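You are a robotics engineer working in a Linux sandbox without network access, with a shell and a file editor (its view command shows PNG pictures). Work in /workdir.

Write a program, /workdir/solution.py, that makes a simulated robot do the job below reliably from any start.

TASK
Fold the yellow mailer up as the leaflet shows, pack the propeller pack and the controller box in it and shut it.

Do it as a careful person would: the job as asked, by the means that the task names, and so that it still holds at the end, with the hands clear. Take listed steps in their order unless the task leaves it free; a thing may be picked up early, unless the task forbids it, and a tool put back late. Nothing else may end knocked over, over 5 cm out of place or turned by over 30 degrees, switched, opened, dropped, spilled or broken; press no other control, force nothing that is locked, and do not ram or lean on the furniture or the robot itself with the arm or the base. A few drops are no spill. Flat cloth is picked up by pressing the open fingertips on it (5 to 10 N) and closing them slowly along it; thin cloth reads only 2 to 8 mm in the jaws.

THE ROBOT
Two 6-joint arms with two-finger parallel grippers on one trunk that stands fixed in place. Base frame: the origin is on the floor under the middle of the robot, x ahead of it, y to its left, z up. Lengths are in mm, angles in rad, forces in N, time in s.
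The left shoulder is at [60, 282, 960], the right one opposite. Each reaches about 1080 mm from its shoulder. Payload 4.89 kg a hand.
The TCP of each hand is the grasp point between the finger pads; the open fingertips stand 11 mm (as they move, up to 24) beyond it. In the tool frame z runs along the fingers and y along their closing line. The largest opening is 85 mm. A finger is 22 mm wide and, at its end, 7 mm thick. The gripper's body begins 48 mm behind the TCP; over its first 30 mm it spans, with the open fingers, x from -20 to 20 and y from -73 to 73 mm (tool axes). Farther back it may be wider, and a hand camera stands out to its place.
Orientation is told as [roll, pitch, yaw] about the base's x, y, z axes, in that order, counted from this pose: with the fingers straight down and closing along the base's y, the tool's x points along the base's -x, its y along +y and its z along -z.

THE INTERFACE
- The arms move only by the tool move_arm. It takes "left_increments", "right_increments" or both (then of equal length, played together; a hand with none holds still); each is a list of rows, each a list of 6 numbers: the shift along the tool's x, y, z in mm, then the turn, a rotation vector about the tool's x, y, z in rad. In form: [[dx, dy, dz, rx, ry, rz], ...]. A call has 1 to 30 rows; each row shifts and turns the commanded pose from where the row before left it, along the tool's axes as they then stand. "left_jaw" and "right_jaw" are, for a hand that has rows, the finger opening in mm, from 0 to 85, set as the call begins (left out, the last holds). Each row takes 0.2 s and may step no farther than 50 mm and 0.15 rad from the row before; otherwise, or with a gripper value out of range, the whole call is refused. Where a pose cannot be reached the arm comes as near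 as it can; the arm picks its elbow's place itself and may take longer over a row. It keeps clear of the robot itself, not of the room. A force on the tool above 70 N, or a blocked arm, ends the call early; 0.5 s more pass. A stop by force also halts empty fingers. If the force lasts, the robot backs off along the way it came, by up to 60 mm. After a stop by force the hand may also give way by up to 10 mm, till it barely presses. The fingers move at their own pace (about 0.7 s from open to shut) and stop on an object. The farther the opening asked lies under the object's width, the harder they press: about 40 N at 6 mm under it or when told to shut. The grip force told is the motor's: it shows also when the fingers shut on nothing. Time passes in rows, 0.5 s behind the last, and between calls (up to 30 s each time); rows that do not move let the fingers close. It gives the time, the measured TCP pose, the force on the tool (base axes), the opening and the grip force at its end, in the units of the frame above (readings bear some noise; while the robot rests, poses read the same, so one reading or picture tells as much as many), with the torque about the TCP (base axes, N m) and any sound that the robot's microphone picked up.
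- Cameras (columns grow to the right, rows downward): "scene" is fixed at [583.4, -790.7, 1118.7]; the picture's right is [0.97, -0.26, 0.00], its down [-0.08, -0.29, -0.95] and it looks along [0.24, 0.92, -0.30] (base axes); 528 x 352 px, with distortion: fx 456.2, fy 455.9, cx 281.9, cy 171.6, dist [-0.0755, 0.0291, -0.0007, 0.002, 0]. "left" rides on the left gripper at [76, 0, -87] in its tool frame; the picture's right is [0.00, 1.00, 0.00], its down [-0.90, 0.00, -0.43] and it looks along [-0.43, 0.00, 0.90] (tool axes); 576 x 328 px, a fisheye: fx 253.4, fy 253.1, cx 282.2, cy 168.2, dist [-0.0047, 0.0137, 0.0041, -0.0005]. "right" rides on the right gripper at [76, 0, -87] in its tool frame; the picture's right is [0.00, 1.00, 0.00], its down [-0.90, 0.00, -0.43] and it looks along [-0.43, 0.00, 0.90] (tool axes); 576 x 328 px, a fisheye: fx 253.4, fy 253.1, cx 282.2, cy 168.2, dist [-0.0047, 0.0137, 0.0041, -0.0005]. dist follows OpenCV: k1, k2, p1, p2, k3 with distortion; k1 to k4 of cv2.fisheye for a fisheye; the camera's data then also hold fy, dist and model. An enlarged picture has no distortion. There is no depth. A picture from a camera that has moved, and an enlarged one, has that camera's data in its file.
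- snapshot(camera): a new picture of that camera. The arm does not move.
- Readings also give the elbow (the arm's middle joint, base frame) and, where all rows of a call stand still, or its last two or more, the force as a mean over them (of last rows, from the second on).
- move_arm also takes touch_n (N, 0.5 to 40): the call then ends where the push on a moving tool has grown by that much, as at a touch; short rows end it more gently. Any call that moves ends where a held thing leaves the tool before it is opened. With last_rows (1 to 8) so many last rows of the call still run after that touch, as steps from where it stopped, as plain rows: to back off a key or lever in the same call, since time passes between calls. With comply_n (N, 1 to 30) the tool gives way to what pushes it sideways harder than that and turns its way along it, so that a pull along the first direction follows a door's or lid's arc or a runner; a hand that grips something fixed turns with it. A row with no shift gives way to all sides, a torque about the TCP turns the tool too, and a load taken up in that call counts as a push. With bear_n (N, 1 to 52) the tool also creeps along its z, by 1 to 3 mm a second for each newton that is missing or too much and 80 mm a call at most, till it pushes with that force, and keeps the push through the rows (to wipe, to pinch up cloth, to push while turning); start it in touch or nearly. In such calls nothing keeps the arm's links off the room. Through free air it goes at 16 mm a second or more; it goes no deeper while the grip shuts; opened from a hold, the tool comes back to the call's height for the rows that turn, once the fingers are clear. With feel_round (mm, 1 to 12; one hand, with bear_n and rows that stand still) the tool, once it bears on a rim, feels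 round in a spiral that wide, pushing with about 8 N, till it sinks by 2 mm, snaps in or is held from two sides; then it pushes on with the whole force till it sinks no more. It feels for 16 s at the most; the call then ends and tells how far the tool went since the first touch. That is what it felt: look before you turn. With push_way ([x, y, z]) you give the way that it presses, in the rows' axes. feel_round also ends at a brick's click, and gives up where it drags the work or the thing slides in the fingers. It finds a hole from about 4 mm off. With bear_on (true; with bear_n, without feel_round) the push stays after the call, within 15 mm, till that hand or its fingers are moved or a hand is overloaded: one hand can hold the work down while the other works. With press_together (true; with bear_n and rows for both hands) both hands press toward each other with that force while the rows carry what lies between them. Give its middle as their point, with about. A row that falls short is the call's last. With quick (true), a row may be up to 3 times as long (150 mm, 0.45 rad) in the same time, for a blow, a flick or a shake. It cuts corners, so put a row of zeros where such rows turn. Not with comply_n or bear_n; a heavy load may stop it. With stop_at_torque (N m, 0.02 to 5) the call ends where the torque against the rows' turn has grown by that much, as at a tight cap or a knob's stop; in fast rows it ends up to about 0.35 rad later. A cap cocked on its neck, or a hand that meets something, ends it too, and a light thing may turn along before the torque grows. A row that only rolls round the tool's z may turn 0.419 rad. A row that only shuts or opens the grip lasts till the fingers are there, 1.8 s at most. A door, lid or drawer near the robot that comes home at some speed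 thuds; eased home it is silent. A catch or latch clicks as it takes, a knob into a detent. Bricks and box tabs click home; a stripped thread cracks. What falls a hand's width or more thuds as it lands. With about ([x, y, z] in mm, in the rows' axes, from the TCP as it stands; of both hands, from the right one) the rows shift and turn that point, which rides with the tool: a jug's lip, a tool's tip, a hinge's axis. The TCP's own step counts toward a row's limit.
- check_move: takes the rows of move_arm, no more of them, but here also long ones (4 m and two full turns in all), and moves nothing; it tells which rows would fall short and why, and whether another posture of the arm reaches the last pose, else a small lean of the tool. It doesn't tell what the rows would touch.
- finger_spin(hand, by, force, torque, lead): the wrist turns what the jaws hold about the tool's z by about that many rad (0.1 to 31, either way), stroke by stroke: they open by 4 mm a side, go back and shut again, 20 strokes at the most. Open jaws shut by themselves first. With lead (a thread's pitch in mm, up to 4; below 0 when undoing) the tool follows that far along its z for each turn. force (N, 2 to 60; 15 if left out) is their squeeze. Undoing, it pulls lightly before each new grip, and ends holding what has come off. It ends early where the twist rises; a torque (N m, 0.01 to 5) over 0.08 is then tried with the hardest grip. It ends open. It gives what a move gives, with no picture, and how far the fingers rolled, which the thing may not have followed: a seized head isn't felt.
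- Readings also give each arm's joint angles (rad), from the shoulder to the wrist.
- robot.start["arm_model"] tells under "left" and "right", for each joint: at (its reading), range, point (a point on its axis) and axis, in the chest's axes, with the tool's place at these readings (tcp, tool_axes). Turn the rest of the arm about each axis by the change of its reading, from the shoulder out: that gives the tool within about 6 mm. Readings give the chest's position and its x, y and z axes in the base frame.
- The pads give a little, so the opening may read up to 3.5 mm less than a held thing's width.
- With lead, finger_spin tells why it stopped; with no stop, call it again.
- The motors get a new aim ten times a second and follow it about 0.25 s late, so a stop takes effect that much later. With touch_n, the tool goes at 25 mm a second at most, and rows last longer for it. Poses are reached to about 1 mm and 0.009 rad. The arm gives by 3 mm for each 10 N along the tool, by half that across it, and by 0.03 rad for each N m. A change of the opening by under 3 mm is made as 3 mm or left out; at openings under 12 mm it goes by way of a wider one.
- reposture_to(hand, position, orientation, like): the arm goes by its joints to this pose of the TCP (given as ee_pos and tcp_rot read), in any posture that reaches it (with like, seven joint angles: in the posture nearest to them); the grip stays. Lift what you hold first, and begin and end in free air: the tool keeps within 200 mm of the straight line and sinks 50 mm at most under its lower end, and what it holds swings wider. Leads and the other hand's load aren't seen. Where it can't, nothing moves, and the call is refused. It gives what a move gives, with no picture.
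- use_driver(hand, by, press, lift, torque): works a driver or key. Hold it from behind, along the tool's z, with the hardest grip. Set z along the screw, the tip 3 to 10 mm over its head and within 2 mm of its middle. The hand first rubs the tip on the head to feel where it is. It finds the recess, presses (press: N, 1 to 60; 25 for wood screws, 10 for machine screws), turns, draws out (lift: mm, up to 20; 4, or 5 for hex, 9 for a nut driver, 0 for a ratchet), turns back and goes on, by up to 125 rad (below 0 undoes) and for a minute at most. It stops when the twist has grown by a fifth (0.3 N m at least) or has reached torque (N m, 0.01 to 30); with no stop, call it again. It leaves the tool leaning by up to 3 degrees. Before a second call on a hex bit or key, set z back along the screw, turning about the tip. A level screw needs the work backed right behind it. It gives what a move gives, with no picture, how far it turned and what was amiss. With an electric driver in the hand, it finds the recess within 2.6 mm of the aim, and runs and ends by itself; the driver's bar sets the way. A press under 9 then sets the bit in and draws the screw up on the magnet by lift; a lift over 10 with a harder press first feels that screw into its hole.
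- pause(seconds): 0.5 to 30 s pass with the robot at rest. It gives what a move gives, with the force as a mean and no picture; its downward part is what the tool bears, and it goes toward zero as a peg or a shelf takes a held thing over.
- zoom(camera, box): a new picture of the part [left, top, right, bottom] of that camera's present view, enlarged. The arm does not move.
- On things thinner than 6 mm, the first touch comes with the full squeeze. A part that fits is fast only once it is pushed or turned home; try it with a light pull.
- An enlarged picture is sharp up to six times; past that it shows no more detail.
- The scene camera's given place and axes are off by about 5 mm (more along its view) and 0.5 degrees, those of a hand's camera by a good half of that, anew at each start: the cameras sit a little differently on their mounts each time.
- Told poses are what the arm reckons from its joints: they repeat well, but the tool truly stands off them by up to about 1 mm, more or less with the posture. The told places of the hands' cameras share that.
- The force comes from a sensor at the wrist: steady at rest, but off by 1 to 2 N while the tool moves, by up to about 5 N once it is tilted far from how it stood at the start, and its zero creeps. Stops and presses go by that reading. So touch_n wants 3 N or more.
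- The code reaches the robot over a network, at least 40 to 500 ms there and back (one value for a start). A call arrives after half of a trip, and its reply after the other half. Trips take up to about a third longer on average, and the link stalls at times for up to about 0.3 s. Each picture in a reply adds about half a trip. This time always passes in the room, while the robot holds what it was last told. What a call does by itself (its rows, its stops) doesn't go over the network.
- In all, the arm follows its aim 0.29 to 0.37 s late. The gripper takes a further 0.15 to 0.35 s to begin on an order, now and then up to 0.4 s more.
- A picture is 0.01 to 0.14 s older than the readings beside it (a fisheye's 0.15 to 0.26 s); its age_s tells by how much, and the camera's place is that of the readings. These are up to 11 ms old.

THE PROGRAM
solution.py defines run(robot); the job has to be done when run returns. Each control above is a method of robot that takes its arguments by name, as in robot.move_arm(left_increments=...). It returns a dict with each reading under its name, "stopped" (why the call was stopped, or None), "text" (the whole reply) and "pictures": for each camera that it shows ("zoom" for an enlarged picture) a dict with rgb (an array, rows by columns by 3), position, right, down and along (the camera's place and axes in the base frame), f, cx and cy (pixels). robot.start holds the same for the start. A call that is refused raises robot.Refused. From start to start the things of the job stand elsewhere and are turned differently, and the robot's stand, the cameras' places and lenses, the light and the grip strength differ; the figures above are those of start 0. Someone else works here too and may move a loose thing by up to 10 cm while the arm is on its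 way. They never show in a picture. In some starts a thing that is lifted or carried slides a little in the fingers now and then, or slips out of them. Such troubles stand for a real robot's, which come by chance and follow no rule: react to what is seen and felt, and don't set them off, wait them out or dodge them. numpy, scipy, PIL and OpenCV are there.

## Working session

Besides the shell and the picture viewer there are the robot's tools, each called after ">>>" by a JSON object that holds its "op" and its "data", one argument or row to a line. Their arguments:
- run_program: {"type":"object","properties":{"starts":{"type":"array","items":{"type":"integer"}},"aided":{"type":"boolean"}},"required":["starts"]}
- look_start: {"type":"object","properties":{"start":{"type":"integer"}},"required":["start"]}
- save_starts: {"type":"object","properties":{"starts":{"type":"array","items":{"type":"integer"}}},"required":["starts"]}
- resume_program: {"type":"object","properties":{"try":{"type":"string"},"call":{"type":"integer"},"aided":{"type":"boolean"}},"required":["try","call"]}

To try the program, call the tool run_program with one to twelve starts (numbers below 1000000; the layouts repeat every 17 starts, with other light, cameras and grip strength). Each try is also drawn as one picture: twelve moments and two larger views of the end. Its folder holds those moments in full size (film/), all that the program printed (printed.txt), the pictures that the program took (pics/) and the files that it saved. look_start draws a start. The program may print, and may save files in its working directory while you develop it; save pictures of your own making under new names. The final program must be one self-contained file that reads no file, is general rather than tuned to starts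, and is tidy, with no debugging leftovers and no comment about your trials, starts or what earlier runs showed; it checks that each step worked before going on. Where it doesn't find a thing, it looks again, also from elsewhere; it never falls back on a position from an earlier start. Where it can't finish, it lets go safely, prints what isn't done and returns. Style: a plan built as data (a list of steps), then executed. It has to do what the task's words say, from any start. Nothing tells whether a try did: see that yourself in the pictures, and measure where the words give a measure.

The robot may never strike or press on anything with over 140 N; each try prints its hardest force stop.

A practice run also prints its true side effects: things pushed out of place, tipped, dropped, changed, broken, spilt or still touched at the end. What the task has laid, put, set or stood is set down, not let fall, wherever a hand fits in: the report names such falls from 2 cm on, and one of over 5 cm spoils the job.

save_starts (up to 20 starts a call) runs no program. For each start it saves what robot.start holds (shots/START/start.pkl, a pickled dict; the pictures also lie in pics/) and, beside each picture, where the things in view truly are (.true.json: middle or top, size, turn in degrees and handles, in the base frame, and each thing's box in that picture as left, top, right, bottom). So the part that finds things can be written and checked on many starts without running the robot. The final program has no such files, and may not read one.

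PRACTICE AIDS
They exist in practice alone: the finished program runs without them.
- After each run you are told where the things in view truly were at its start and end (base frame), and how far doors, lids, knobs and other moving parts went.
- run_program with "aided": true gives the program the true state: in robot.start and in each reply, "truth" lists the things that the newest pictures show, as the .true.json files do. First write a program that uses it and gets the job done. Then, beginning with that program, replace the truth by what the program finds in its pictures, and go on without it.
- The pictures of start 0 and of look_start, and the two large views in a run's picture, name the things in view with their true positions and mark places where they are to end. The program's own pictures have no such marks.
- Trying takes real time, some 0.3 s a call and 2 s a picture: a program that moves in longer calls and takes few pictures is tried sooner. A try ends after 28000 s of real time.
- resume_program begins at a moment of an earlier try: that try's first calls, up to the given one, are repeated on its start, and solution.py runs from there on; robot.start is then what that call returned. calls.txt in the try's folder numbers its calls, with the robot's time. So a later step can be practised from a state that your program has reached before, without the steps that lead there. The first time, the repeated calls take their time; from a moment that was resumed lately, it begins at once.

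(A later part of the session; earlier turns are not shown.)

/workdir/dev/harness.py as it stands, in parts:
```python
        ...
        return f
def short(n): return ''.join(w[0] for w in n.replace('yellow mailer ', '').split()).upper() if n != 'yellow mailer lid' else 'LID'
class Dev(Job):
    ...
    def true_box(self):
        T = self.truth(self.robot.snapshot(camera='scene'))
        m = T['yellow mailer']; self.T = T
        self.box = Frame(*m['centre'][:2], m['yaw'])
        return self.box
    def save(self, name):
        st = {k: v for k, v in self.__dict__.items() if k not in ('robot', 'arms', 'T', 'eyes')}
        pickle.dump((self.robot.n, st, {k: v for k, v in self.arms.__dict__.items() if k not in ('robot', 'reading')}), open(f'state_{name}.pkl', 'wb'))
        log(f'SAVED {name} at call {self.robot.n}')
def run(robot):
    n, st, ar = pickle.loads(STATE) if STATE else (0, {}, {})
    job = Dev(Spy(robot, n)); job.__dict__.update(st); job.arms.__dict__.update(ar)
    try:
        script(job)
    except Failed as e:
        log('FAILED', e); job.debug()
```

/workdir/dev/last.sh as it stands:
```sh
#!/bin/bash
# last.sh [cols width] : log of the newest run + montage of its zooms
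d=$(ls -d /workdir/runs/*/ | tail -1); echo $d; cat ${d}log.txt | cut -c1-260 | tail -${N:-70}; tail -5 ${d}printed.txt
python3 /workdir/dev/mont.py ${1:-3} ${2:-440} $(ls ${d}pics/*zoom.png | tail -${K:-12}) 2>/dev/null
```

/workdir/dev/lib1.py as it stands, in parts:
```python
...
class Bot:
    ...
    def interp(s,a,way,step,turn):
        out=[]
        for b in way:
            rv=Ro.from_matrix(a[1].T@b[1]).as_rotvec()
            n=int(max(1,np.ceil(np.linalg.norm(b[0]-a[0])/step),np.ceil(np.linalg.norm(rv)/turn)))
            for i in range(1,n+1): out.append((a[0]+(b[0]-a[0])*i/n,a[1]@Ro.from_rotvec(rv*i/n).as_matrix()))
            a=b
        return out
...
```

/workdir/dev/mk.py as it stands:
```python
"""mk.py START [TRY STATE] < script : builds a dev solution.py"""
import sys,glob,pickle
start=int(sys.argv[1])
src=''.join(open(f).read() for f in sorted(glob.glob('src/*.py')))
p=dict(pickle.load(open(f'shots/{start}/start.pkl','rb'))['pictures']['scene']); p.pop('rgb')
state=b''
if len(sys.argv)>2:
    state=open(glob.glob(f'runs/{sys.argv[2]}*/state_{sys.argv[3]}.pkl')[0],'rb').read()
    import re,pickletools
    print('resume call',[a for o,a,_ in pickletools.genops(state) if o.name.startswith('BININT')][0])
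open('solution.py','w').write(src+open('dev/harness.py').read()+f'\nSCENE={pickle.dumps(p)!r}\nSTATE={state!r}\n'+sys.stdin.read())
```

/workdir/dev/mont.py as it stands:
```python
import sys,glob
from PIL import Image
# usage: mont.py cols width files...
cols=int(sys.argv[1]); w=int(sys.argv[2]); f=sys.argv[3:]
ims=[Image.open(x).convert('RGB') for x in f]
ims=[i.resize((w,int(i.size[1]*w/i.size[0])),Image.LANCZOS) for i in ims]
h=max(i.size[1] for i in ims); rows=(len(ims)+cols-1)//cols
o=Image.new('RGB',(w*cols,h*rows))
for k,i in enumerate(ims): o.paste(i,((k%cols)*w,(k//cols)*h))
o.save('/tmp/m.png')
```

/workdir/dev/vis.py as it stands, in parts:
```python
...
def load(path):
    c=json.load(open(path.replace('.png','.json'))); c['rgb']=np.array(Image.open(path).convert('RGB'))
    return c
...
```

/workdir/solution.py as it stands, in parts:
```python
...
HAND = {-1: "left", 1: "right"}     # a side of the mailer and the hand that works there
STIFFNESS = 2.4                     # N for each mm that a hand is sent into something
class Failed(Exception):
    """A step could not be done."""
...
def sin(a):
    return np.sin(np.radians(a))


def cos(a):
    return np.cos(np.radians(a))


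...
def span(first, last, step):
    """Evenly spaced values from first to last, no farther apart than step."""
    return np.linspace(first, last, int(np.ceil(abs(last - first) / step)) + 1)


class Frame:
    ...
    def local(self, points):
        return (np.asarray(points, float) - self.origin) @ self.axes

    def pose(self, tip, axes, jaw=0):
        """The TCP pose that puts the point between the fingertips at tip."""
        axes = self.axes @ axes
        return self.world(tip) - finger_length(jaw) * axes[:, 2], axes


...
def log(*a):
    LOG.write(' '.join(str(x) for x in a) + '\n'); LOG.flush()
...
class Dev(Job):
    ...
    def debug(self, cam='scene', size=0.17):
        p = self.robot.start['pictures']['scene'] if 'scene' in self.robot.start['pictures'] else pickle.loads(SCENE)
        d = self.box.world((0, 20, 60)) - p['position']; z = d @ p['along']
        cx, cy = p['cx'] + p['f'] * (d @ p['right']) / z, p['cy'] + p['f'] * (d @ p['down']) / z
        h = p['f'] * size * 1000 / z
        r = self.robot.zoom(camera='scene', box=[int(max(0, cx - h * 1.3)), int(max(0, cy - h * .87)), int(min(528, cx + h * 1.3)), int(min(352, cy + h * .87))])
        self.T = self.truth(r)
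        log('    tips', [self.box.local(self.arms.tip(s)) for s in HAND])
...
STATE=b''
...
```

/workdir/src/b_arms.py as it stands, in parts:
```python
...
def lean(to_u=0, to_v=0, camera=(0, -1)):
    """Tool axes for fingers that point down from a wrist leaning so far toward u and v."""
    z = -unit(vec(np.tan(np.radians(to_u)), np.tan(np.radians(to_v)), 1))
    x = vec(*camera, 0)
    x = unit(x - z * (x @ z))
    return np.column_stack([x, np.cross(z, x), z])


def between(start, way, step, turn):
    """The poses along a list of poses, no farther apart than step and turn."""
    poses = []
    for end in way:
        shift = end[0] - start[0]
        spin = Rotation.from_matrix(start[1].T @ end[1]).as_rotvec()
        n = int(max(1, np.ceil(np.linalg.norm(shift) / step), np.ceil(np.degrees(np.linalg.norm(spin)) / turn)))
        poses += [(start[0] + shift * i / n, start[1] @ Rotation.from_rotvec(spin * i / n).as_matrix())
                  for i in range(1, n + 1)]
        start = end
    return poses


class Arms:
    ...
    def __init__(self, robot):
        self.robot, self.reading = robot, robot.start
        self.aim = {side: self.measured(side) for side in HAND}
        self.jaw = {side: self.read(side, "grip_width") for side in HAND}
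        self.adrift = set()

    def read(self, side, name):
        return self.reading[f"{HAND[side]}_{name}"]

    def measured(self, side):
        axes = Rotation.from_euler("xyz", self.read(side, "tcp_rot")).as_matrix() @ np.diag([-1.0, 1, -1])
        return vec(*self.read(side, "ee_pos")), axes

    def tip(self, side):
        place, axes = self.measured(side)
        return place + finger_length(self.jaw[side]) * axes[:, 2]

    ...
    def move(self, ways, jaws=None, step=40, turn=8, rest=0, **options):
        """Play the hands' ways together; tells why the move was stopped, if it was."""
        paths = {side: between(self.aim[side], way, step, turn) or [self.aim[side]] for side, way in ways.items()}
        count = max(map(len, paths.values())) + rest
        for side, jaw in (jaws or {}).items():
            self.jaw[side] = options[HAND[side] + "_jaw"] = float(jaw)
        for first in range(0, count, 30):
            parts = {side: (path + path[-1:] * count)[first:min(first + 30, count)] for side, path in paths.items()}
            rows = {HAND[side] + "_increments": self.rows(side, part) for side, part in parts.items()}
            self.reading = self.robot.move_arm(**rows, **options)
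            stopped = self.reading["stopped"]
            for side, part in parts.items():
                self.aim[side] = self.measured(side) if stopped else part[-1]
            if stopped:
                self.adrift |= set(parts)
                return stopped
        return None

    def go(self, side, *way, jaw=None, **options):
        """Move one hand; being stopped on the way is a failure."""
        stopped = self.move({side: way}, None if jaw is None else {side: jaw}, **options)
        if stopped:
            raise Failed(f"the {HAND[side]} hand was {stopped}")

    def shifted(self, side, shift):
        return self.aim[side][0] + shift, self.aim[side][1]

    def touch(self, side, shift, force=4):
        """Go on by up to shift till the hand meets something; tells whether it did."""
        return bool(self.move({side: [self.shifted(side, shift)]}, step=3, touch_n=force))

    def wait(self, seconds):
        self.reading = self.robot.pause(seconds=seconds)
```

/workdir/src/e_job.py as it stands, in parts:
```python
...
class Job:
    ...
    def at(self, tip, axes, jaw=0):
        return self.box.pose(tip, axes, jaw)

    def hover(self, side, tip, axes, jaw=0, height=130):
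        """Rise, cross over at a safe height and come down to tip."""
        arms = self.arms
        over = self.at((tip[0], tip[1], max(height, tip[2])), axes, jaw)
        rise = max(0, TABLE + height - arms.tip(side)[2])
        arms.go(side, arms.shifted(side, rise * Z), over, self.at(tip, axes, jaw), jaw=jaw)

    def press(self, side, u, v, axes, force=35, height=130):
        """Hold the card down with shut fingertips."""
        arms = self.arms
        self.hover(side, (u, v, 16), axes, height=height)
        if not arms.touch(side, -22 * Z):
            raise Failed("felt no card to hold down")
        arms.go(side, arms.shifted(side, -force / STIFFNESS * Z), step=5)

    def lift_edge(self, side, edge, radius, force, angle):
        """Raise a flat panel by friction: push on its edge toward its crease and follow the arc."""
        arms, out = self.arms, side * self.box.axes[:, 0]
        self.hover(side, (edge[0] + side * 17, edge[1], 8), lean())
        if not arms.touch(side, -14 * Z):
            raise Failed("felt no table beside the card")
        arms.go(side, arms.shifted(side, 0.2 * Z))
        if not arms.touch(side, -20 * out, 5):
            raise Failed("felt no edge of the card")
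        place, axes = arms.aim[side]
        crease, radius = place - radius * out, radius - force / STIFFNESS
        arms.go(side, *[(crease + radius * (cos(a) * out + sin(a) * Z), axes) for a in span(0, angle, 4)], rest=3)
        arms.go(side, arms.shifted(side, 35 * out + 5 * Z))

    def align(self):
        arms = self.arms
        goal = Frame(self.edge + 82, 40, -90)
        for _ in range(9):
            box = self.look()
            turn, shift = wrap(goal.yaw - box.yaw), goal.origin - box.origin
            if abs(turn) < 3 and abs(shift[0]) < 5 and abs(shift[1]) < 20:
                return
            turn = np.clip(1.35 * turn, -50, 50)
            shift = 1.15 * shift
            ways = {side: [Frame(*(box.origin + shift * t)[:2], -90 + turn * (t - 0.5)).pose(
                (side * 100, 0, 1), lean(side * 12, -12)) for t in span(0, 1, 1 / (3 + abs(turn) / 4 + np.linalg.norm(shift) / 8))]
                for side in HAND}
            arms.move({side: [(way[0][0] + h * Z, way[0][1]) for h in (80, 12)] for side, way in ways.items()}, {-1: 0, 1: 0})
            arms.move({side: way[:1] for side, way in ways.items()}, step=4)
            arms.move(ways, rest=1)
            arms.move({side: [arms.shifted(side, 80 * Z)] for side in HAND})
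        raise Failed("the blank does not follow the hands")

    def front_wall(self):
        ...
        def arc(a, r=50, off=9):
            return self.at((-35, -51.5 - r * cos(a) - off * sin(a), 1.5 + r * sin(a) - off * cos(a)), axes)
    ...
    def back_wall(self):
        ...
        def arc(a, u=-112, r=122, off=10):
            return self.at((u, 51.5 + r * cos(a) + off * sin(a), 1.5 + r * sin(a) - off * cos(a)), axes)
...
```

View /tmp/m.png

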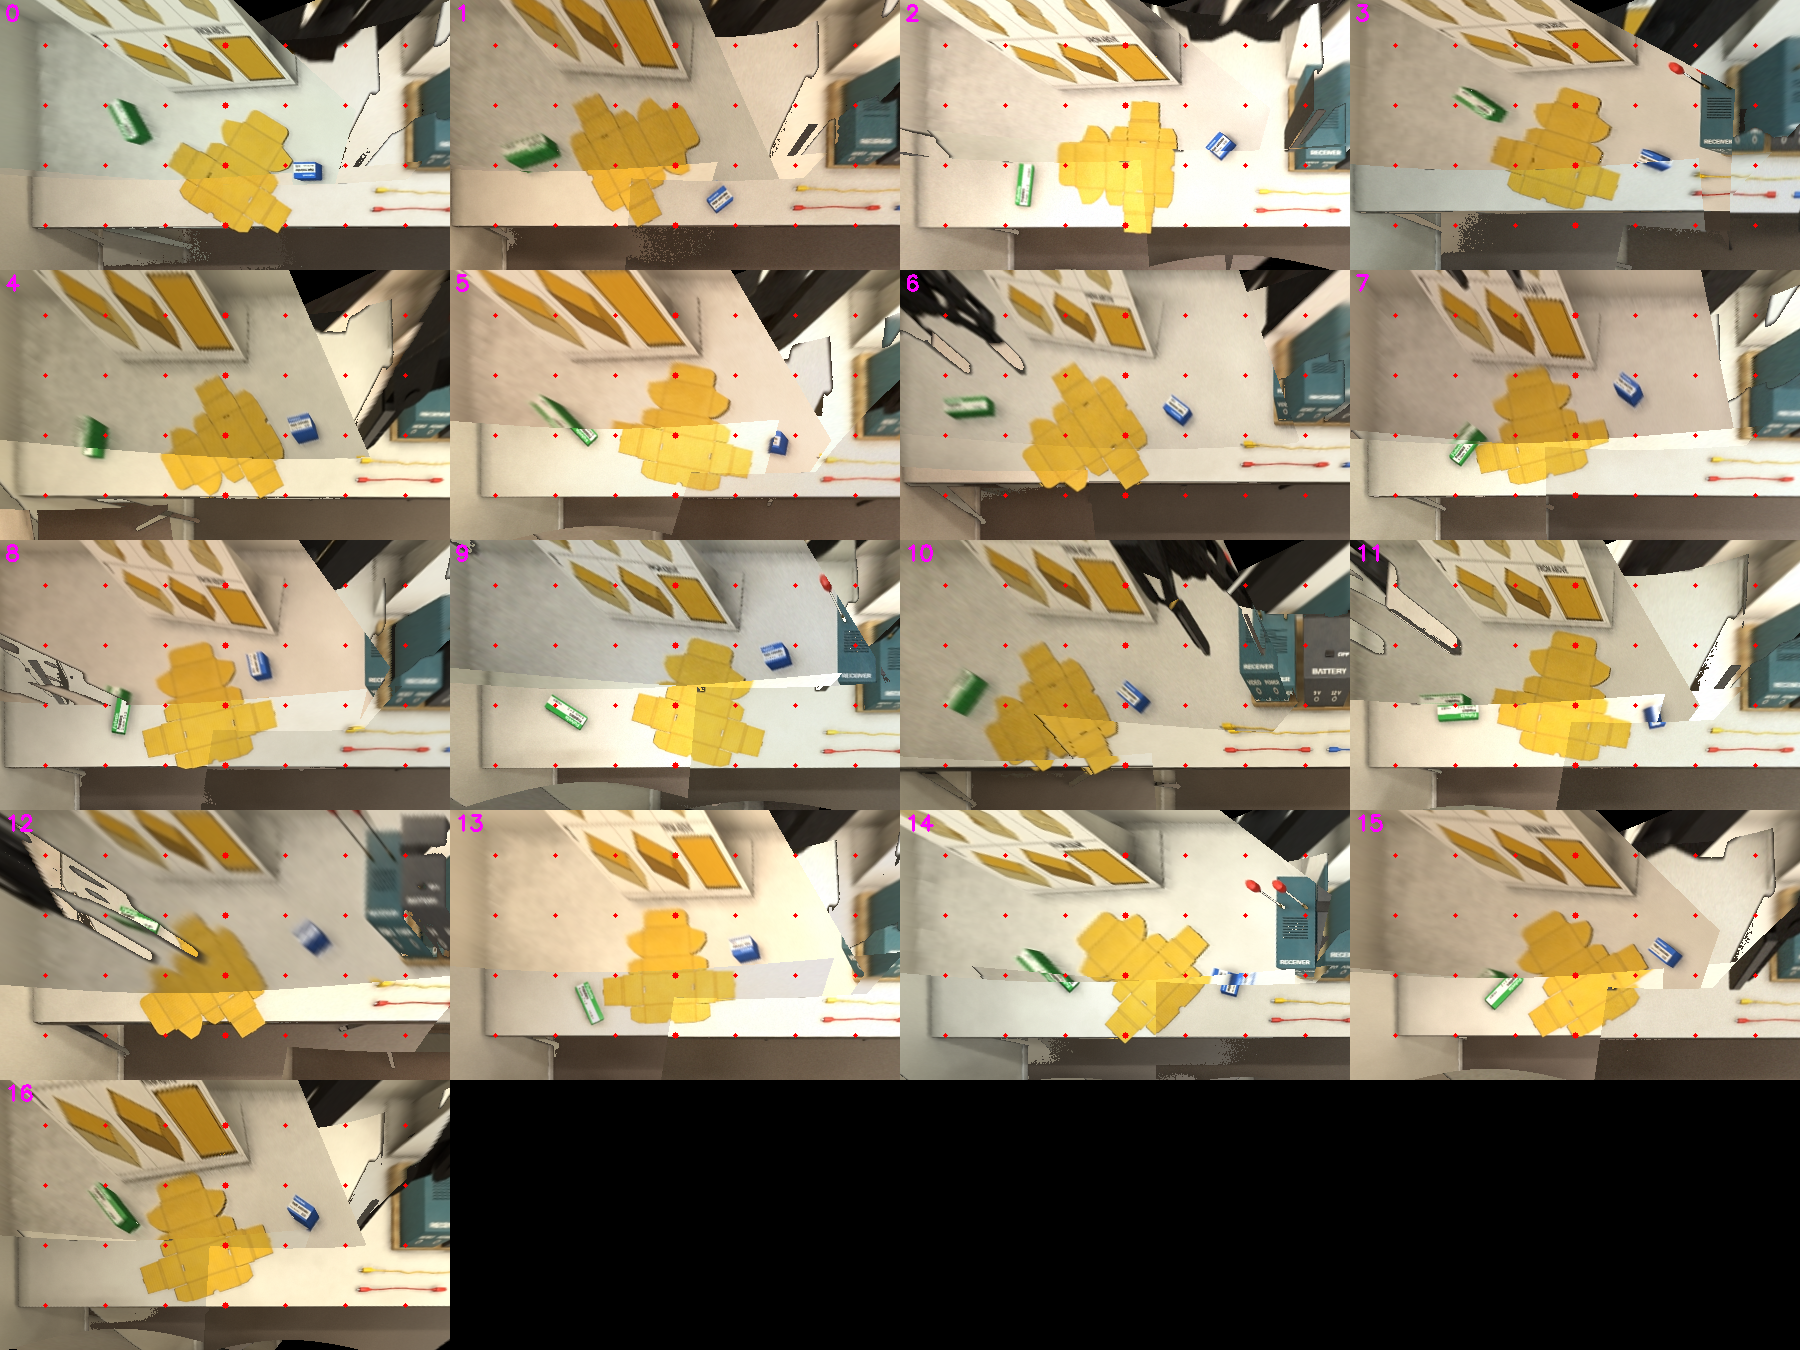

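```bash
cd /workdir; python3 - <<'E'
s=open('dev/harness.py').read()
s=s.replace("def short(n)","""import io
class PK(pickle.Pickler):
    def persistent_id(s, o):
        return o.__name__ if isinstance(o, type) and globals().get(o.__name__) is o else None
class UPK(pickle.Unpickler):
    def persistent_load(s, i): return globals()[i]
def short(n)""")
s=s.replace("pickle.dump((self.robot.n, st, {k: v for k, v in self.arms.__dict__.items() if k not in ('robot', 'reading')}), open(f'state_{name}.pkl', 'wb'))","with open(f'state_{name}.pkl', 'wb') as f: PK(f).dump((self.robot.n, st, {k: v for k, v in self.arms.__dict__.items() if k not in ('robot', 'reading')}))")
s=s.replace("pickle.loads(STATE) if","UPK(io.BytesIO(STATE)).load() if")
s=s.replace("('robot', 'arms', 'T', 'eyes')","('robot', 'arms', 'T', 'eyes', 'look')")
open('dev/harness.py','w').write(s)
s=open('dev/last.sh').read()
s=s.replace("python3 /workdir/dev/mont.py","rm -f /tmp/m.png; python3 /workdir/dev/mont.py")
open('dev/last.sh','w').write(s)
E
python3 dev/mk.py 11 <<'E'
def script(j):
    j.edge=600; j.look=j.true_box
    j.align(); j.save('aligned')
    j.front_wall(); j.true_box(); j.save('front')
    j.back_wall(); j.save('back1')
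E
```

```text
(no output)
```

>>> {"op": "run_program", "data": {
  "starts": [11],
  "aided": true
}}

```text
start 11: the program ran to its end; ended at 71 s after 31 calls; force stops 0; side effects: none; picture: runs/012_start11/film.png
truly, at the start (base frame, mm): yellow mailer middle [746.0, 37.0, 751.0], turned -102.0 degrees; propeller pack middle [776.0, 390.0, 758.0], turned 93.0 degrees; yellow mailer inside top [750.0, 36.0, 753.0], turned -102.0 degrees; controller box middle [761.0, -263.0, 759.0], turned -169.0 degrees; yellow mailer left front ear middle [688.0, 158.0, 751.0], turned to -0.0 degrees (shut 90.0, open 0.0); yellow mailer left inner wall middle [784.0, 222.0, 751.0], turned to -0.0 degrees (shut 90.0, open 0.0); yellow mailer left wall top middle [777.0, 189.0, 751.0], turned to -0.0 degrees (shut 90.0, open 0.0); yellow mailer right front ear middle [645.0, -52.0, 751.0], turned to -0.0 degrees (shut 90.0, open 0.0); yellow mailer left outer wall middle [770.0, 154.0, 751.0], turned to -0.0 degrees (shut 90.0, open 0.0); yellow mailer right inner wall middle [709.0, -148.0, 751.0], turned to -0.0 degrees (shut 90.0, open 0.0); yellow mailer right wall top middle [715.0, -115.0, 751.0], turned to -0.0 degrees (shut 90.0, open 0.0); yellow mailer right outer wall middle [722.0, -81.0, 751.0], turned to -0.0 degrees (shut 90.0, open 0.0); yellow mailer front wall middle [665.0, 53.0, 751.0], turned to 0.0 degrees (shut 90.0, open 0.0); yellow mailer left back ear middle [848.0, 126.0, 751.0], turned to 0.0 degrees (shut 90.0, open 0.0); yellow mailer right back ear middle [805.0, -85.0, 751.0], turned to 0.0 degrees (shut 90.0, open 0.0)
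truly, at the end (base frame, mm): yellow mailer middle [684.0, 42.0, 752.0], turned -90.0 degrees; propeller pack middle [776.0, 390.0, 758.0], turned 93.0 degrees; yellow mailer inside top [688.0, 42.0, 753.0], turned -90.0 degrees; controller box middle [761.0, -263.0, 759.0], turned -169.0 degrees; yellow mailer front wall middle [630.0, 42.0, 783.0], turned to 84.9 degrees (shut 90.0, open 0.0); yellow mailer right outer wall middle [684.0, -78.0, 752.0], turned to 0.0 degrees (shut 90.0, open 0.0); yellow mailer right front ear middle [627.0, -66.0, 781.0], turned to -6.6 degrees (shut 90.0, open 0.0); yellow mailer left lid wing middle [849.0, 141.0, 752.0], turned to 0.0 degrees (shut 90.0, open 0.0); yellow mailer back wall middle [767.0, 41.0, 752.0], turned to -0.0 degrees (shut 90.0, open 0.0); yellow mailer right back ear middle [765.0, -66.0, 752.0], turned to 0.3 degrees (shut 90.0, open 0.0); yellow mailer right wall top middle [684.0, -113.0, 752.0], turned to 0.0 degrees (shut 90.0, open 0.0); yellow mailer left back ear middle [766.0, 149.0, 752.0], turned to 0.0 degrees (shut 90.0, open 0.0); yellow mailer right inner wall middle [684.0, -147.0, 752.0], turned to -0.0 degrees (shut 90.0, open 0.0); yellow mailer left front ear middle [628.0, 149.0, 781.0], turned to -6.6 degrees (shut 90.0, open 0.0); yellow mailer left outer wall middle [685.0, 162.0, 752.0], turned to 0.0 degrees (shut 90.0, open 0.0); yellow mailer lid middle [849.0, 41.0, 752.0], turned to 0.0 degrees (shut 90.0, open 0.0)
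truly, parts that move: yellow mailer left front ear turns from 90 (shut) to 0 (open) degrees: -0 at the start, -18 to -0 on the way, -6.6 at the end; yellow mailer left inner wall turns from 90 (shut) to 0 (open) degrees: -0 at the start, -0 to -0 on the way, -0 at the end; yellow mailer left wall top turns from 90 (shut) to 0 (open) degrees: -0 at the start, -0 to -0 on the way, 0 at the end; yellow mailer right front ear turns from 90 (shut) to 0 (open) degrees: -0 at the start, -18 to -0 on the way, -6.6 at the end; yellow mailer left outer wall turns from 90 (shut) to 0 (open) degrees: -0 at the start, -0 to -0 on the way, 0 at the end; yellow mailer right inner wall turns from 90 (shut) to 0 (open) degrees: -0 at the start, -0 to -0 on the way, -0 at the end; yellow mailer right wall top turns from 90 (shut) to 0 (open) degrees: -0 at the start, -0 to -0 on the way, 0 at the end; yellow mailer right outer wall turns from 90 (shut) to 0 (open) degrees: -0 at the start, -0 to -0 on the way, 0 at the end
```

```bash
cd /workdir; dev/last.sh
```

```text
/workdir/runs/012_start11/
    TRUTH  ([746.0, 37.0, 751.0], -102.0, 0)
  #2 3.3 LR FL [0.0, -0.2, 0.5] w0.0 FR [-0.2, 0.3, 0.6] w0.0
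  #3 4.8 LR FL [-1.1, 0.3, 7.9] w0.0 FR [-1.5, 0.1, 6.7] w0.0
  #4 9.4 LR FL [3.8, 0.2, 8.0] w0.0 FR [2.2, -0.4, 6.6] w0.0
  #5 10.7 LR FL [1.0, -0.1, 0.1] w0.0 FR [-0.5, 0.3, -0.1] w0.0
    TRUTH  ([682.0, 41.0, 752.0], -89.0, 0)
SAVED aligned at call 6
  #7 13.8 R FL [0.2, -0.1, 0.3] w0.0 FR [0.1, 0.7, -0.2] w0.0
  #8 15.8 R touch FL [0.2, -0.1, 0.3] w0.0 FR [0.8, 0.2, 1.9] w0.0
  #9 17.3 R FL [0.2, 0.0, 0.3] w0.0 FR [-8.1, -3.5, 30.3] w0.0
  #10 20.1 L FL [1.5, 1.2, 0.4] w0.0 FR [-8.8, -3.0, 31.0] w0.0
  #11 27.0 L FL [-2.2, -0.4, 6.8] w0.0 FR [-1.6, -0.9, 28.4] w0.0
  #12 28.1 L FL [-3.5, 0.6, 9.9] w0.0 FR [-1.5, -0.9, 28.6] w0.0
    TRUTH FW=142 LFE=-16 RFE=-16 ([685.0, 42.0, 751.0], -90.0, 0)
    tips [array([-34.4, -10.9,  33.1]), array([34.2, 31. ,  5.1])]
  #14 39.1  FL [-2.6, 1.2, 8.5] w0.0 FR [-1.2, -0.9, 28.1] w0.0
  #15 42.2 L FL [0.9, 1.0, 0.0] w0.0 FR [-1.6, -1.4, 28.8] w0.0
    TRUTH FW=85 LFE=-7 RFE=-7 ([685.0, 42.0, 751.0], -90.0, 0)
    tips [array([-34.7, -84.6,  41.3]), array([34.1, 31.2,  5.1])]
    TRUTH FW=85 LFE=-7 RFE=-7 ([685.0, 42.0, 751.0], -90.0, 0)
SAVED front at call 17
  #18 45.8 L FL [0.5, -0.3, 0.0] w0.0 FR [-2.0, -0.8, 28.4] w0.0
  #19 49.1 R FL [-0.5, -0.1, 0.0] w0.0 FR [-1.0, 0.5, 0.8] w0.0
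  #20 51.1 R touch FL [-0.2, 0.0, -0.2] w0.0 FR [-0.4, 0.7, 1.9] w0.0
  #21 52.5 R FL [-0.3, -0.1, -0.2] w0.0 FR [-6.4, -1.5, 24.2] w0.0
  #22 55.4 L FL [-0.1, -0.6, -0.3] w0.0 FR [-6.5, -1.7, 24.5] w0.0
  #23 57.2 L touch FL [0.8, 0.0, 2.3] w0.0 FR [-1.9, 0.2, 4.7] w0.0
  #24 58.2 L FL [1.2, -0.1, 2.7] w0.0 FR [-1.9, 0.2, 4.4] w0.0
  #25 59.5 L touch FL [0.5, -0.6, 0.9] w0.0 FR [-0.6, -0.2, 1.9] w0.0
  #26 64.0 L FL [-0.4, 0.2, -0.2] w0.0 FR [-0.9, 0.2, 2.0] w0.0
  #27 65.2 L FL [0.4, -0.7, 0.1] w0.0 FR [-1.1, -0.7, 2.1] w0.0
    TRUTH FW=85 ([684.0, 42.0, 752.0], -90.0, 0)
    tips [array([-155.9,  173.9,   43.7]), array([ 20.4, 160.1,   7.4])]
  #29 68.5 R FL [-0.2, -0.1, -0.1] w0.0 FR [-0.7, 0.9, 0.8] w0.0
  #30 71.0 R touch FL [-0.1, -0.2, -0.2] w0.0 FR [-0.9, 1.0, 1.0] w0.0
FAILED felt no card to hold down
    TRUTH FW=85 RFE=-7 LFE=-7 ([684.0, 42.0, 752.0], -90.0, 0)
    tips [array([-156. ,  174. ,   43.5]), array([31.1,  0. ,  7. ])]
```

View /tmp/m.png

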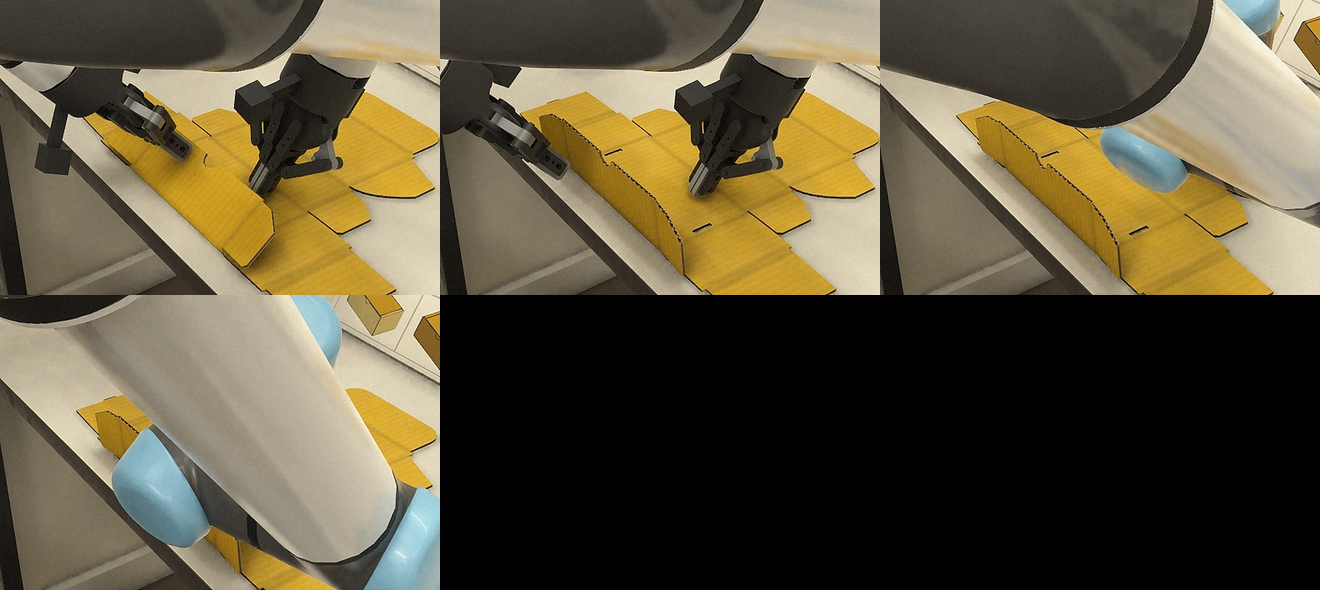

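```bash
cd /workdir
python3 - <<'E'
s=open('src/b_arms.py').read()
a=s.index("            for side, part in parts.items():\n                self.aim[side] = self.measured"); b=s.index("        return None\n")
s=s[:a]+"""            if stopped:
                self.aim = {side: self.measured(side) for side in HAND}
                return stopped
            self.aim.update({side: part[-1] for side, part in parts.items()})
"""+s[b:]
s=s.replace("        self.adrift = set()\n","")
a=s.index("    def touch("); b=s.index("    def wait(")
s=s[:a]+'''    def give(self, side):
        """How far the hand stands off its commanded place."""
        return self.measured(side)[0] - self.aim[side][0]

'''+s[b:]
s=s.replace("def between(",'''def lowest(axes):
    """How far the lowest corner of shut fingertips lies under the point between them."""
    return 11 * abs(axes[2, 0]) + 7 * abs(axes[2, 1])


def between(''')
open('src/b_arms.py','w').write(s)
s=open('src/e_job.py').read()
a=s.index("    def press("); b=s.index("    def align(")
s=s[:a]+'''    def press(self, side, u, v, axes, force=35, height=130):
        """Hold the card down with shut fingertips."""
        arms, level = self.arms, 3 + lowest(axes)
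        self.hover(side, (u, v, level + 6), axes, height=height)
        arms.go(side, self.at((u, v, level - force / STIFFNESS), axes), step=4, rest=1)
        if arms.read(side, "force")[2] < force / 2:
            raise Failed("felt no card to hold down")

    def lift_edge(self, side, edge, radius, force, angle):
        """Raise a flat panel by friction: push on its edge toward its crease and follow the arc."""
        arms, out, axes = self.arms, side * self.box.axes[:, 0], lean()
        start = edge[0] + side * 15
        self.hover(side, (start, edge[1], 6), axes)
        arms.go(side, self.at((start, edge[1], -2.5), axes), step=3, rest=1)
        level = self.box.local(arms.tip(side))[2] - 0.3
        arms.go(side, self.at((start, edge[1], level), axes), self.at((edge[0] + side * 3, edge[1], level), axes), step=3, rest=1)
        log('   lift', level, arms.give(side) @ out)
        place, axes = arms.shifted(side, (arms.give(side) @ out) * out)
        crease, radius = place - radius * out, radius - force / STIFFNESS
        arms.go(side, *[(crease + radius * (cos(a) * out + sin(a) * Z), axes) for a in span(0, angle, 4)], rest=3)
        self.debug()
        arms.go(side, arms.shifted(side, 35 * out + 5 * Z))

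'''+s[b:]
open('src/e_job.py','w').write(s)
E
python3 dev/mk.py 0 <<'E'
def script(j):
    j.edge=600; j.look=j.true_box
    j.align(); j.save('aligned')
    j.front_wall(); j.true_box(); j.save('front')
    j.back_wall(); j.save('back1')
E
```

```text
(no output)
```

>>> {"op": "run_program", "data": {
  "starts": [0],
  "aided": true
}}

```text
start 0: the program ran to its end; ended at 101 s after 42 calls; force stops 0; side effects: mailer is still touched; picture: runs/013_start0/film.png
truly, at the start (base frame, mm): yellow mailer middle [730.0, -10.0, 752.0], turned -122.0 degrees; propeller pack middle [948.0, 307.0, 758.0], turned 28.0 degrees; yellow mailer inside top [733.0, -12.0, 753.0], turned -122.0 degrees; controller box middle [778.0, -283.0, 759.0], turned 90.0 degrees; yellow mailer right inner wall middle [629.0, -170.0, 752.0], turned to -0.0 degrees (shut 90.0, open 0.0); yellow mailer right wall top middle [647.0, -141.0, 752.0], turned to -0.0 degrees (shut 90.0, open 0.0); yellow mailer right front ear middle [603.0, -57.0, 752.0], turned to -0.0 degrees (shut 90.0, open 0.0); yellow mailer right outer wall middle [666.0, -111.0, 752.0], turned to 0.0 degrees (shut 90.0, open 0.0); yellow mailer left front ear middle [718.0, 125.0, 752.0], turned to -0.0 degrees (shut 90.0, open 0.0); yellow mailer right back ear middle [741.0, -144.0, 752.0], turned to -0.0 degrees (shut 90.0, open 0.0); yellow mailer front wall middle [660.0, 34.0, 752.0], turned to -0.0 degrees (shut 90.0, open 0.0); yellow mailer left wall top middle [812.0, 121.0, 752.0], turned to -0.0 degrees (shut 90.0, open 0.0); yellow mailer left inner wall middle [830.0, 150.0, 752.0], turned to -0.0 degrees (shut 90.0, open 0.0); yellow mailer left outer wall middle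 [794.0, 92.0, 752.0], turned to 0.0 degrees (shut 90.0, open 0.0); yellow mailer right lid wing middle [815.0, -182.0, 752.0], turned to -0.0 degrees (shut 90.0, open 0.0)
truly, at the end (base frame, mm): yellow mailer middle [686.0, 41.0, 751.0], turned -92.0 degrees; propeller pack middle [948.0, 307.0, 758.0], turned 28.0 degrees; yellow mailer inside top [690.0, 40.0, 753.0], turned -92.0 degrees; controller box middle [778.0, -283.0, 759.0], turned 90.0 degrees; yellow mailer front wall middle [632.0, 42.0, 783.0], turned to 84.6 degrees (shut 90.0, open 0.0); yellow mailer left lid wing middle [854.0, 133.0, 761.0], turned to 25.1 degrees (shut 90.0, open 0.0); yellow mailer right outer wall middle [682.0, -79.0, 751.0], turned to 0.0 degrees (shut 90.0, open 0.0); yellow mailer right front ear middle [626.0, -65.0, 781.0], turned to -5.2 degrees (shut 90.0, open 0.0); yellow mailer back wall middle [769.0, 38.0, 752.0], turned to 0.1 degrees (shut 90.0, open 0.0); yellow mailer left back ear middle [772.0, 145.0, 752.0], turned to 0.1 degrees (shut 90.0, open 0.0); yellow mailer right back ear middle [764.0, -70.0, 752.0], turned to 0.2 degrees (shut 90.0, open 0.0); yellow mailer right wall top middle [681.0, -114.0, 752.0], turned to 0.0 degrees (shut 90.0, open 0.0); yellow mailer right inner wall middle [680.0, -148.0, 752.0], turned to 0.0 degrees (shut 90.0, open 0.0); yellow mailer lid middle [851.0, 35.0, 752.0], turned to -0.1 degrees (shut 90.0, open 0.0); yellow mailer left front ear middle [634.0, 150.0, 781.0], turned to -5.2 degrees (shut 90.0, open 0.0); yellow mailer left outer wall middle [690.0, 161.0, 752.0], turned to 0.0 degrees (shut 90.0, open 0.0)
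truly, parts that move: yellow mailer right inner wall turns from 90 (shut) to 0 (open) degrees: -0 at the start, -0 to -0 on the way, 0 at the end; yellow mailer right wall top turns from 90 (shut) to 0 (open) degrees: -0 at the start, -0 to -0 on the way, 0 at the end; yellow mailer right front ear turns from 90 (shut) to 0 (open) degrees: -0 at the start, -16.6 to -0 on the way, -5.2 at the end; yellow mailer right outer wall turns from 90 (shut) to 0 (open) degrees: 0 at the start, 0 to 0 on the way, 0 at the end; yellow mailer left front ear turns from 90 (shut) to 0 (open) degrees: -0 at the start, -16.6 to -0 on the way, -5.2 at the end; yellow mailer right back ear turns from 90 (shut) to 0 (open) degrees: -0 at the start, -0 to 0.2 on the way, 0.2 at the end; yellow mailer front wall turns from 90 (shut) to 0 (open) degrees: -0 at the start, -0 to 142.3 on the way, 84.6 at the end; yellow mailer left wall top turns from 90 (shut) to 0 (open) degrees: -0 at the start, -0 to -0 on the way, 0 at the end
```

```bash
cd /workdir; dev/last.sh
```

```text
/workdir/runs/013_start0/
    TRUTH  ([730.0, -10.0, 752.0], -122.0, 0)
  #2 3.7 LR FL [-0.2, -1.1, 0.9] w0.0 FR [0.3, -0.2, 1.4] w0.0
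  #3 5.4 LR FL [-2.2, -1.1, 9.0] w0.0 FR [-1.0, -0.6, 7.2] w0.0
  #4 11.7 LR FL [2.5, -0.7, 7.5] w0.0 FR [-0.7, -3.8, 7.7] w0.0
  #5 13.1 LR FL [0.3, -1.6, -0.3] w0.0 FR [0.3, 0.3, -0.4] w0.0
    TRUTH  ([684.0, 45.0, 752.0], -85.0, 0)
  #7 15.7 LR FL [-0.4, -1.2, -0.2] w0.0 FR [0.1, 0.4, 0.6] w0.0
  #8 17.4 LR FL [-1.7, -0.2, 8.3] w0.0 FR [-2.5, -2.7, 8.2] w0.0
  #9 20.1 LR FL [-3.9, 0.3, 9.0] w0.0 FR [3.6, -1.2, 6.3] w0.0
  #10 21.5 LR FL [-0.6, -0.9, 0.0] w0.0 FR [0.4, 0.4, 0.1] w0.0
    TRUTH  ([683.0, 40.0, 752.0], -90.0, 0)
SAVED aligned at call 11
  #12 25.2 R FL [0.4, -0.2, -0.4] w0.0 FR [0.2, 0.6, -0.6] w0.0
  #13 27.6 R FL [0.3, -0.3, -0.4] w0.0 FR [-9.2, -2.2, 26.4] w0.0
  #14 31.0 L FL [0.1, -0.6, 0.4] w0.0 FR [-8.7, -1.6, 26.4] w0.0
  #15 38.0 L FL [-3.4, -2.5, 5.7] w0.0 FR [-1.2, -0.7, 24.6] w0.0
  #16 39.4 L FL [-4.7, -1.4, 8.3] w0.0 FR [-1.1, -0.6, 24.6] w0.0
    TRUTH FW=142 LFE=-15 RFE=-15 ([686.0, 41.0, 751.0], -92.0, 0)
    tips [array([-34.2, -10.3,  33.3]), array([34.7, 30.5,  5.9])]
  #18 50.8  FL [-3.5, -1.2, 7.7] w0.0 FR [-0.4, -0.7, 24.8] w0.0
  #19 53.6 L FL [-0.8, -1.1, 0.9] w0.0 FR [-1.1, -0.3, 25.4] w0.0
    TRUTH FW=85 LFE=-5 RFE=-5 ([686.0, 41.0, 751.0], -92.0, 0)
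    tips [array([-34.6, -85.2,  41.2]), array([34.7, 30.7,  5.9])]
    TRUTH FW=85 LFE=-5 RFE=-5 ([686.0, 41.0, 751.0], -92.0, 0)
SAVED front at call 21
  #22 58.8 L FL [0.0, -0.6, -0.4] w0.0 FR [-1.1, -0.6, 25.4] w0.0
  #23 62.2 R FL [0.0, -0.7, -0.5] w0.0 FR [1.2, -0.2, 0.8] w0.0
  #24 64.7 R FL [0.0, -0.6, -0.4] w0.0 FR [-3.5, -2.3, 18.1] w0.0
  #25 67.7 L FL [-0.3, -0.2, -0.2] w0.0 FR [-3.3, -2.3, 18.6] w0.0
  #26 69.6 L FL [-0.9, -0.6, 5.9] w0.0 FR [-2.8, -1.9, 17.6] w0.0
  #27 71.9 L FL [-0.1, 8.8, 1.7] w0.0 FR [-3.4, -1.9, 18.4] w0.0
   lift -0.04389425208460129 3.422569911113041
  #28 76.5 L FL [0.0, 8.3, 8.7] w0.0 FR [-2.0, -3.4, 17.8] w0.0
    TRUTH LLW=53 FW=85 ([686.0, 40.0, 752.0], -92.0, 0)
    tips [array([-113.7,  173.9,   42.6]), array([ 20.8, 160.6,   6.9])]
  #30 78.4 L FL [-1.2, 0.0, 0.0] w0.0 FR [-2.8, -4.6, 18.6] w0.0
    TRUTH LLW=25 FW=85 ([686.0, 40.0, 752.0], -92.0, 0)
    tips [array([-144.7,  173. ,   43. ]), array([ 20.8, 160.7,   6.9])]
  #32 82.1 R FL [-0.9, 0.0, -0.4] w0.0 FR [1.0, 0.2, -0.1] w0.0
  #33 84.6 R FL [-0.9, 0.0, -0.4] w0.0 FR [-4.0, -1.9, 21.6] w0.0
  #34 87.6 L FL [-0.1, -2.4, 0.4] w0.0 FR [-3.7, -1.9, 22.2] w0.0
  #35 89.5 L FL [-0.1, -1.4, -1.5] w0.0 FR [-4.3, -1.9, 22.1] w0.0
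    TRUTH LLW=36 FW=85 RFE=-5 LFE=-5 ([686.0, 41.0, 751.0], -92.0, 0)
    tips [array([-111.1,  172.7,    6.6]), array([29.7,  0.4,  4.8])]
  #37 93.3 L FL [0.8, -2.3, -0.6] w0.0 FR [-3.8, -1.8, 21.6] w0.0
    TRUTH FW=85 RFE=-5 LLW=25 LFE=-5 ([686.0, 41.0, 751.0], -92.0, 0)
    tips [array([-111.1,  145.1,   80.4]), array([29.7,  0.5,  4.9])]
  #39 97.2 L FL [0.1, -2.4, 0.2] w0.0 FR [-3.5, -2.1, 21.5] w0.0
    TRUTH FW=85 RFE=-5 LFE=-5 LLW=25 ([686.0, 41.0, 751.0], -92.0, 0)
    tips [array([-111.5,   72.4,  122.2]), array([29.7,  0.5,  4.9])]
  #41 100.0 L FL [-0.2, -2.7, -0.2] w0.0 FR [-3.2, -1.5, 21.4] w0.0
    TRUTH FW=85 LLW=25 RFE=-5 LFE=-5 ([686.0, 41.0, 751.0], -92.0, 0)
    tips [array([-111.3,  157.4,   63.2]), array([29.7,  0.5,  4.9])]
SAVED back1 at call 42
```

View /tmp/m.png

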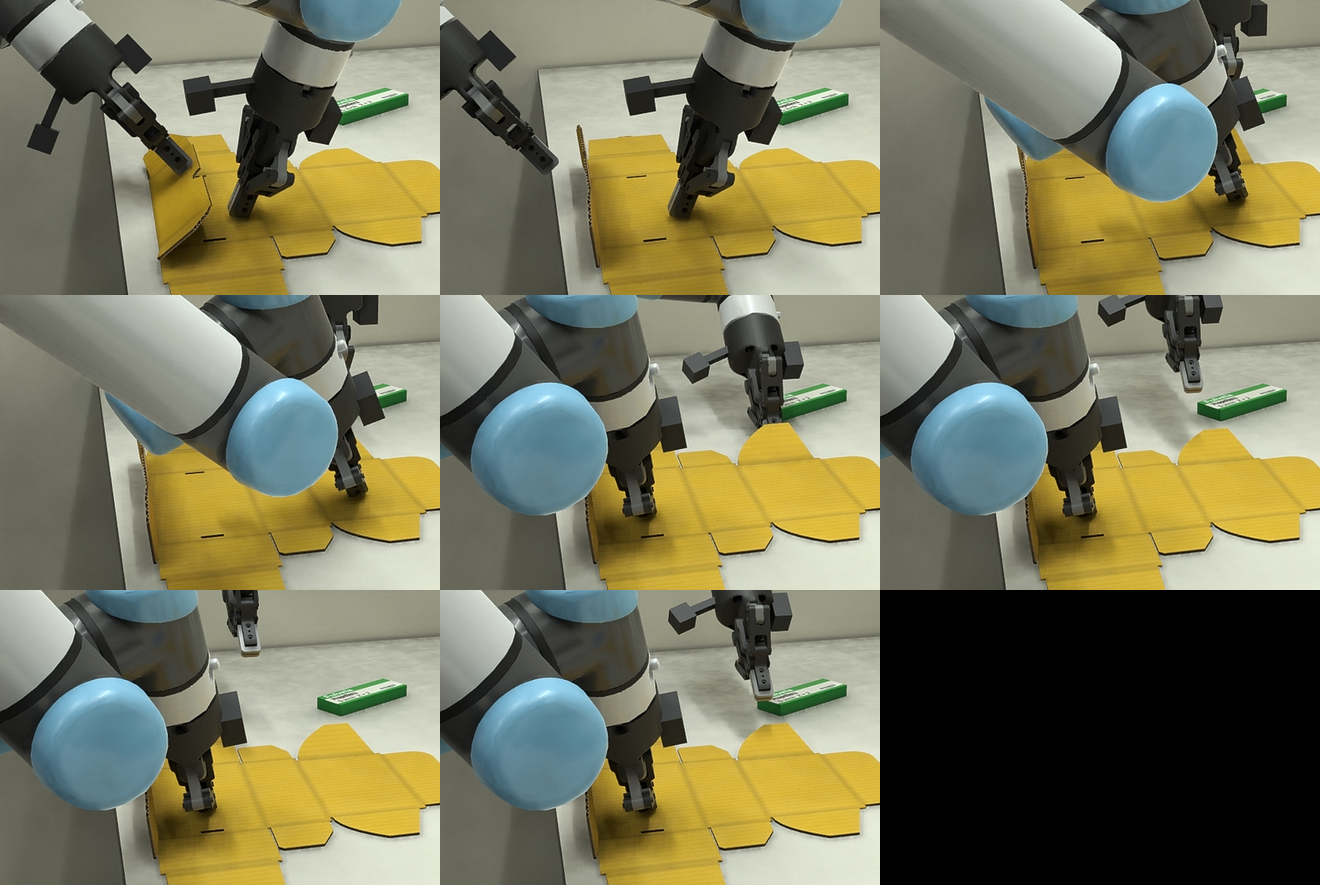

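```bash
cd /workdir; python3 - <<'E'
s=open('src/e_job.py').read()
a=s.index("        self.debug()\n        self.press(1, 30, 0"); 
s=s[:a]+'''        self.press(1, 10, 0, lean(30, -12), height=100)
        axes = lean(-15, 0)
        def arc(a, r):
            return self.at((-110, 51.5 + r * cos(a) - 11 * sin(a) + 11, 1.5 + r * sin(a) + 11 * cos(a) - 9.5), axes)
        self.hover(-1, (-110, 222, 3), axes, height=60)
        arms.go(-1, arc(0, 143), step=4, rest=1)
        give = arms.give(-1) @ self.box.axes[:, 1]
        log('give', give)
        r = 143 + give - 4
        arms.go(-1, *[arc(a, r) for a in span(0, 20, 2.5)])
        self.debug()
        arms.go(-1, *[arc(a, r) for a in span(20, 50, 4)])
        self.debug()
        arms.go(-1, *[arc(a, r - (a - 50) / 6) for a in span(50, 108, 4)])
        self.debug()
        arms.go(-1, *[arc(a, r - 10) for a in span(108, 60, 12)], self.at((-170, 170, 150), axes))
        self.debug()

    def back_wall2(self):
        arms = self.arms
        arms.go(1, arms.shifted(1, 100 * Z - 50 * Y))
        self.press(1, 150, 0, lean(30, -5), height=100)
        axes = lean(-57, 0)
        def arc(a, u=-62):
            r = np.interp(a, (90, 118), (115, 48))
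            off = np.interp(a, (45, 90, 150), (55, 14, 10))
            return self.at((u, 51.5 + r * cos(a) + off * sin(a), 1.5 + r * sin(a) - off * cos(a)), axes)
        arms.go(-1, arc(45, -170), arc(45))
        self.debug()
        arms.go(-1, *[arc(a) for a in span(45, 100, 4)])
        self.debug()
        arms.go(-1, *[arc(a) for a in span(100, 152, 3)])
        self.debug()
        arms.wait(10)
        arms.go(-1, *[arc(a) for a in span(150, 70, 10)], arc(70, -170))
        self.debug()


'''
s=s.replace("        self.debug()\n        arms.go(side, arms.shifted(side, 35","        arms.go(side, arms.shifted(side, 35")
open('src/e_job.py','w').write(s)
E
python3 dev/mk.py 0 013 front <<'E'
def script(j):
    j.back_wall(); j.true_box(); j.save('back1')
    j.back_wall2(); j.true_box(); j.save('back2')
E
```

```text
resume call 21
```

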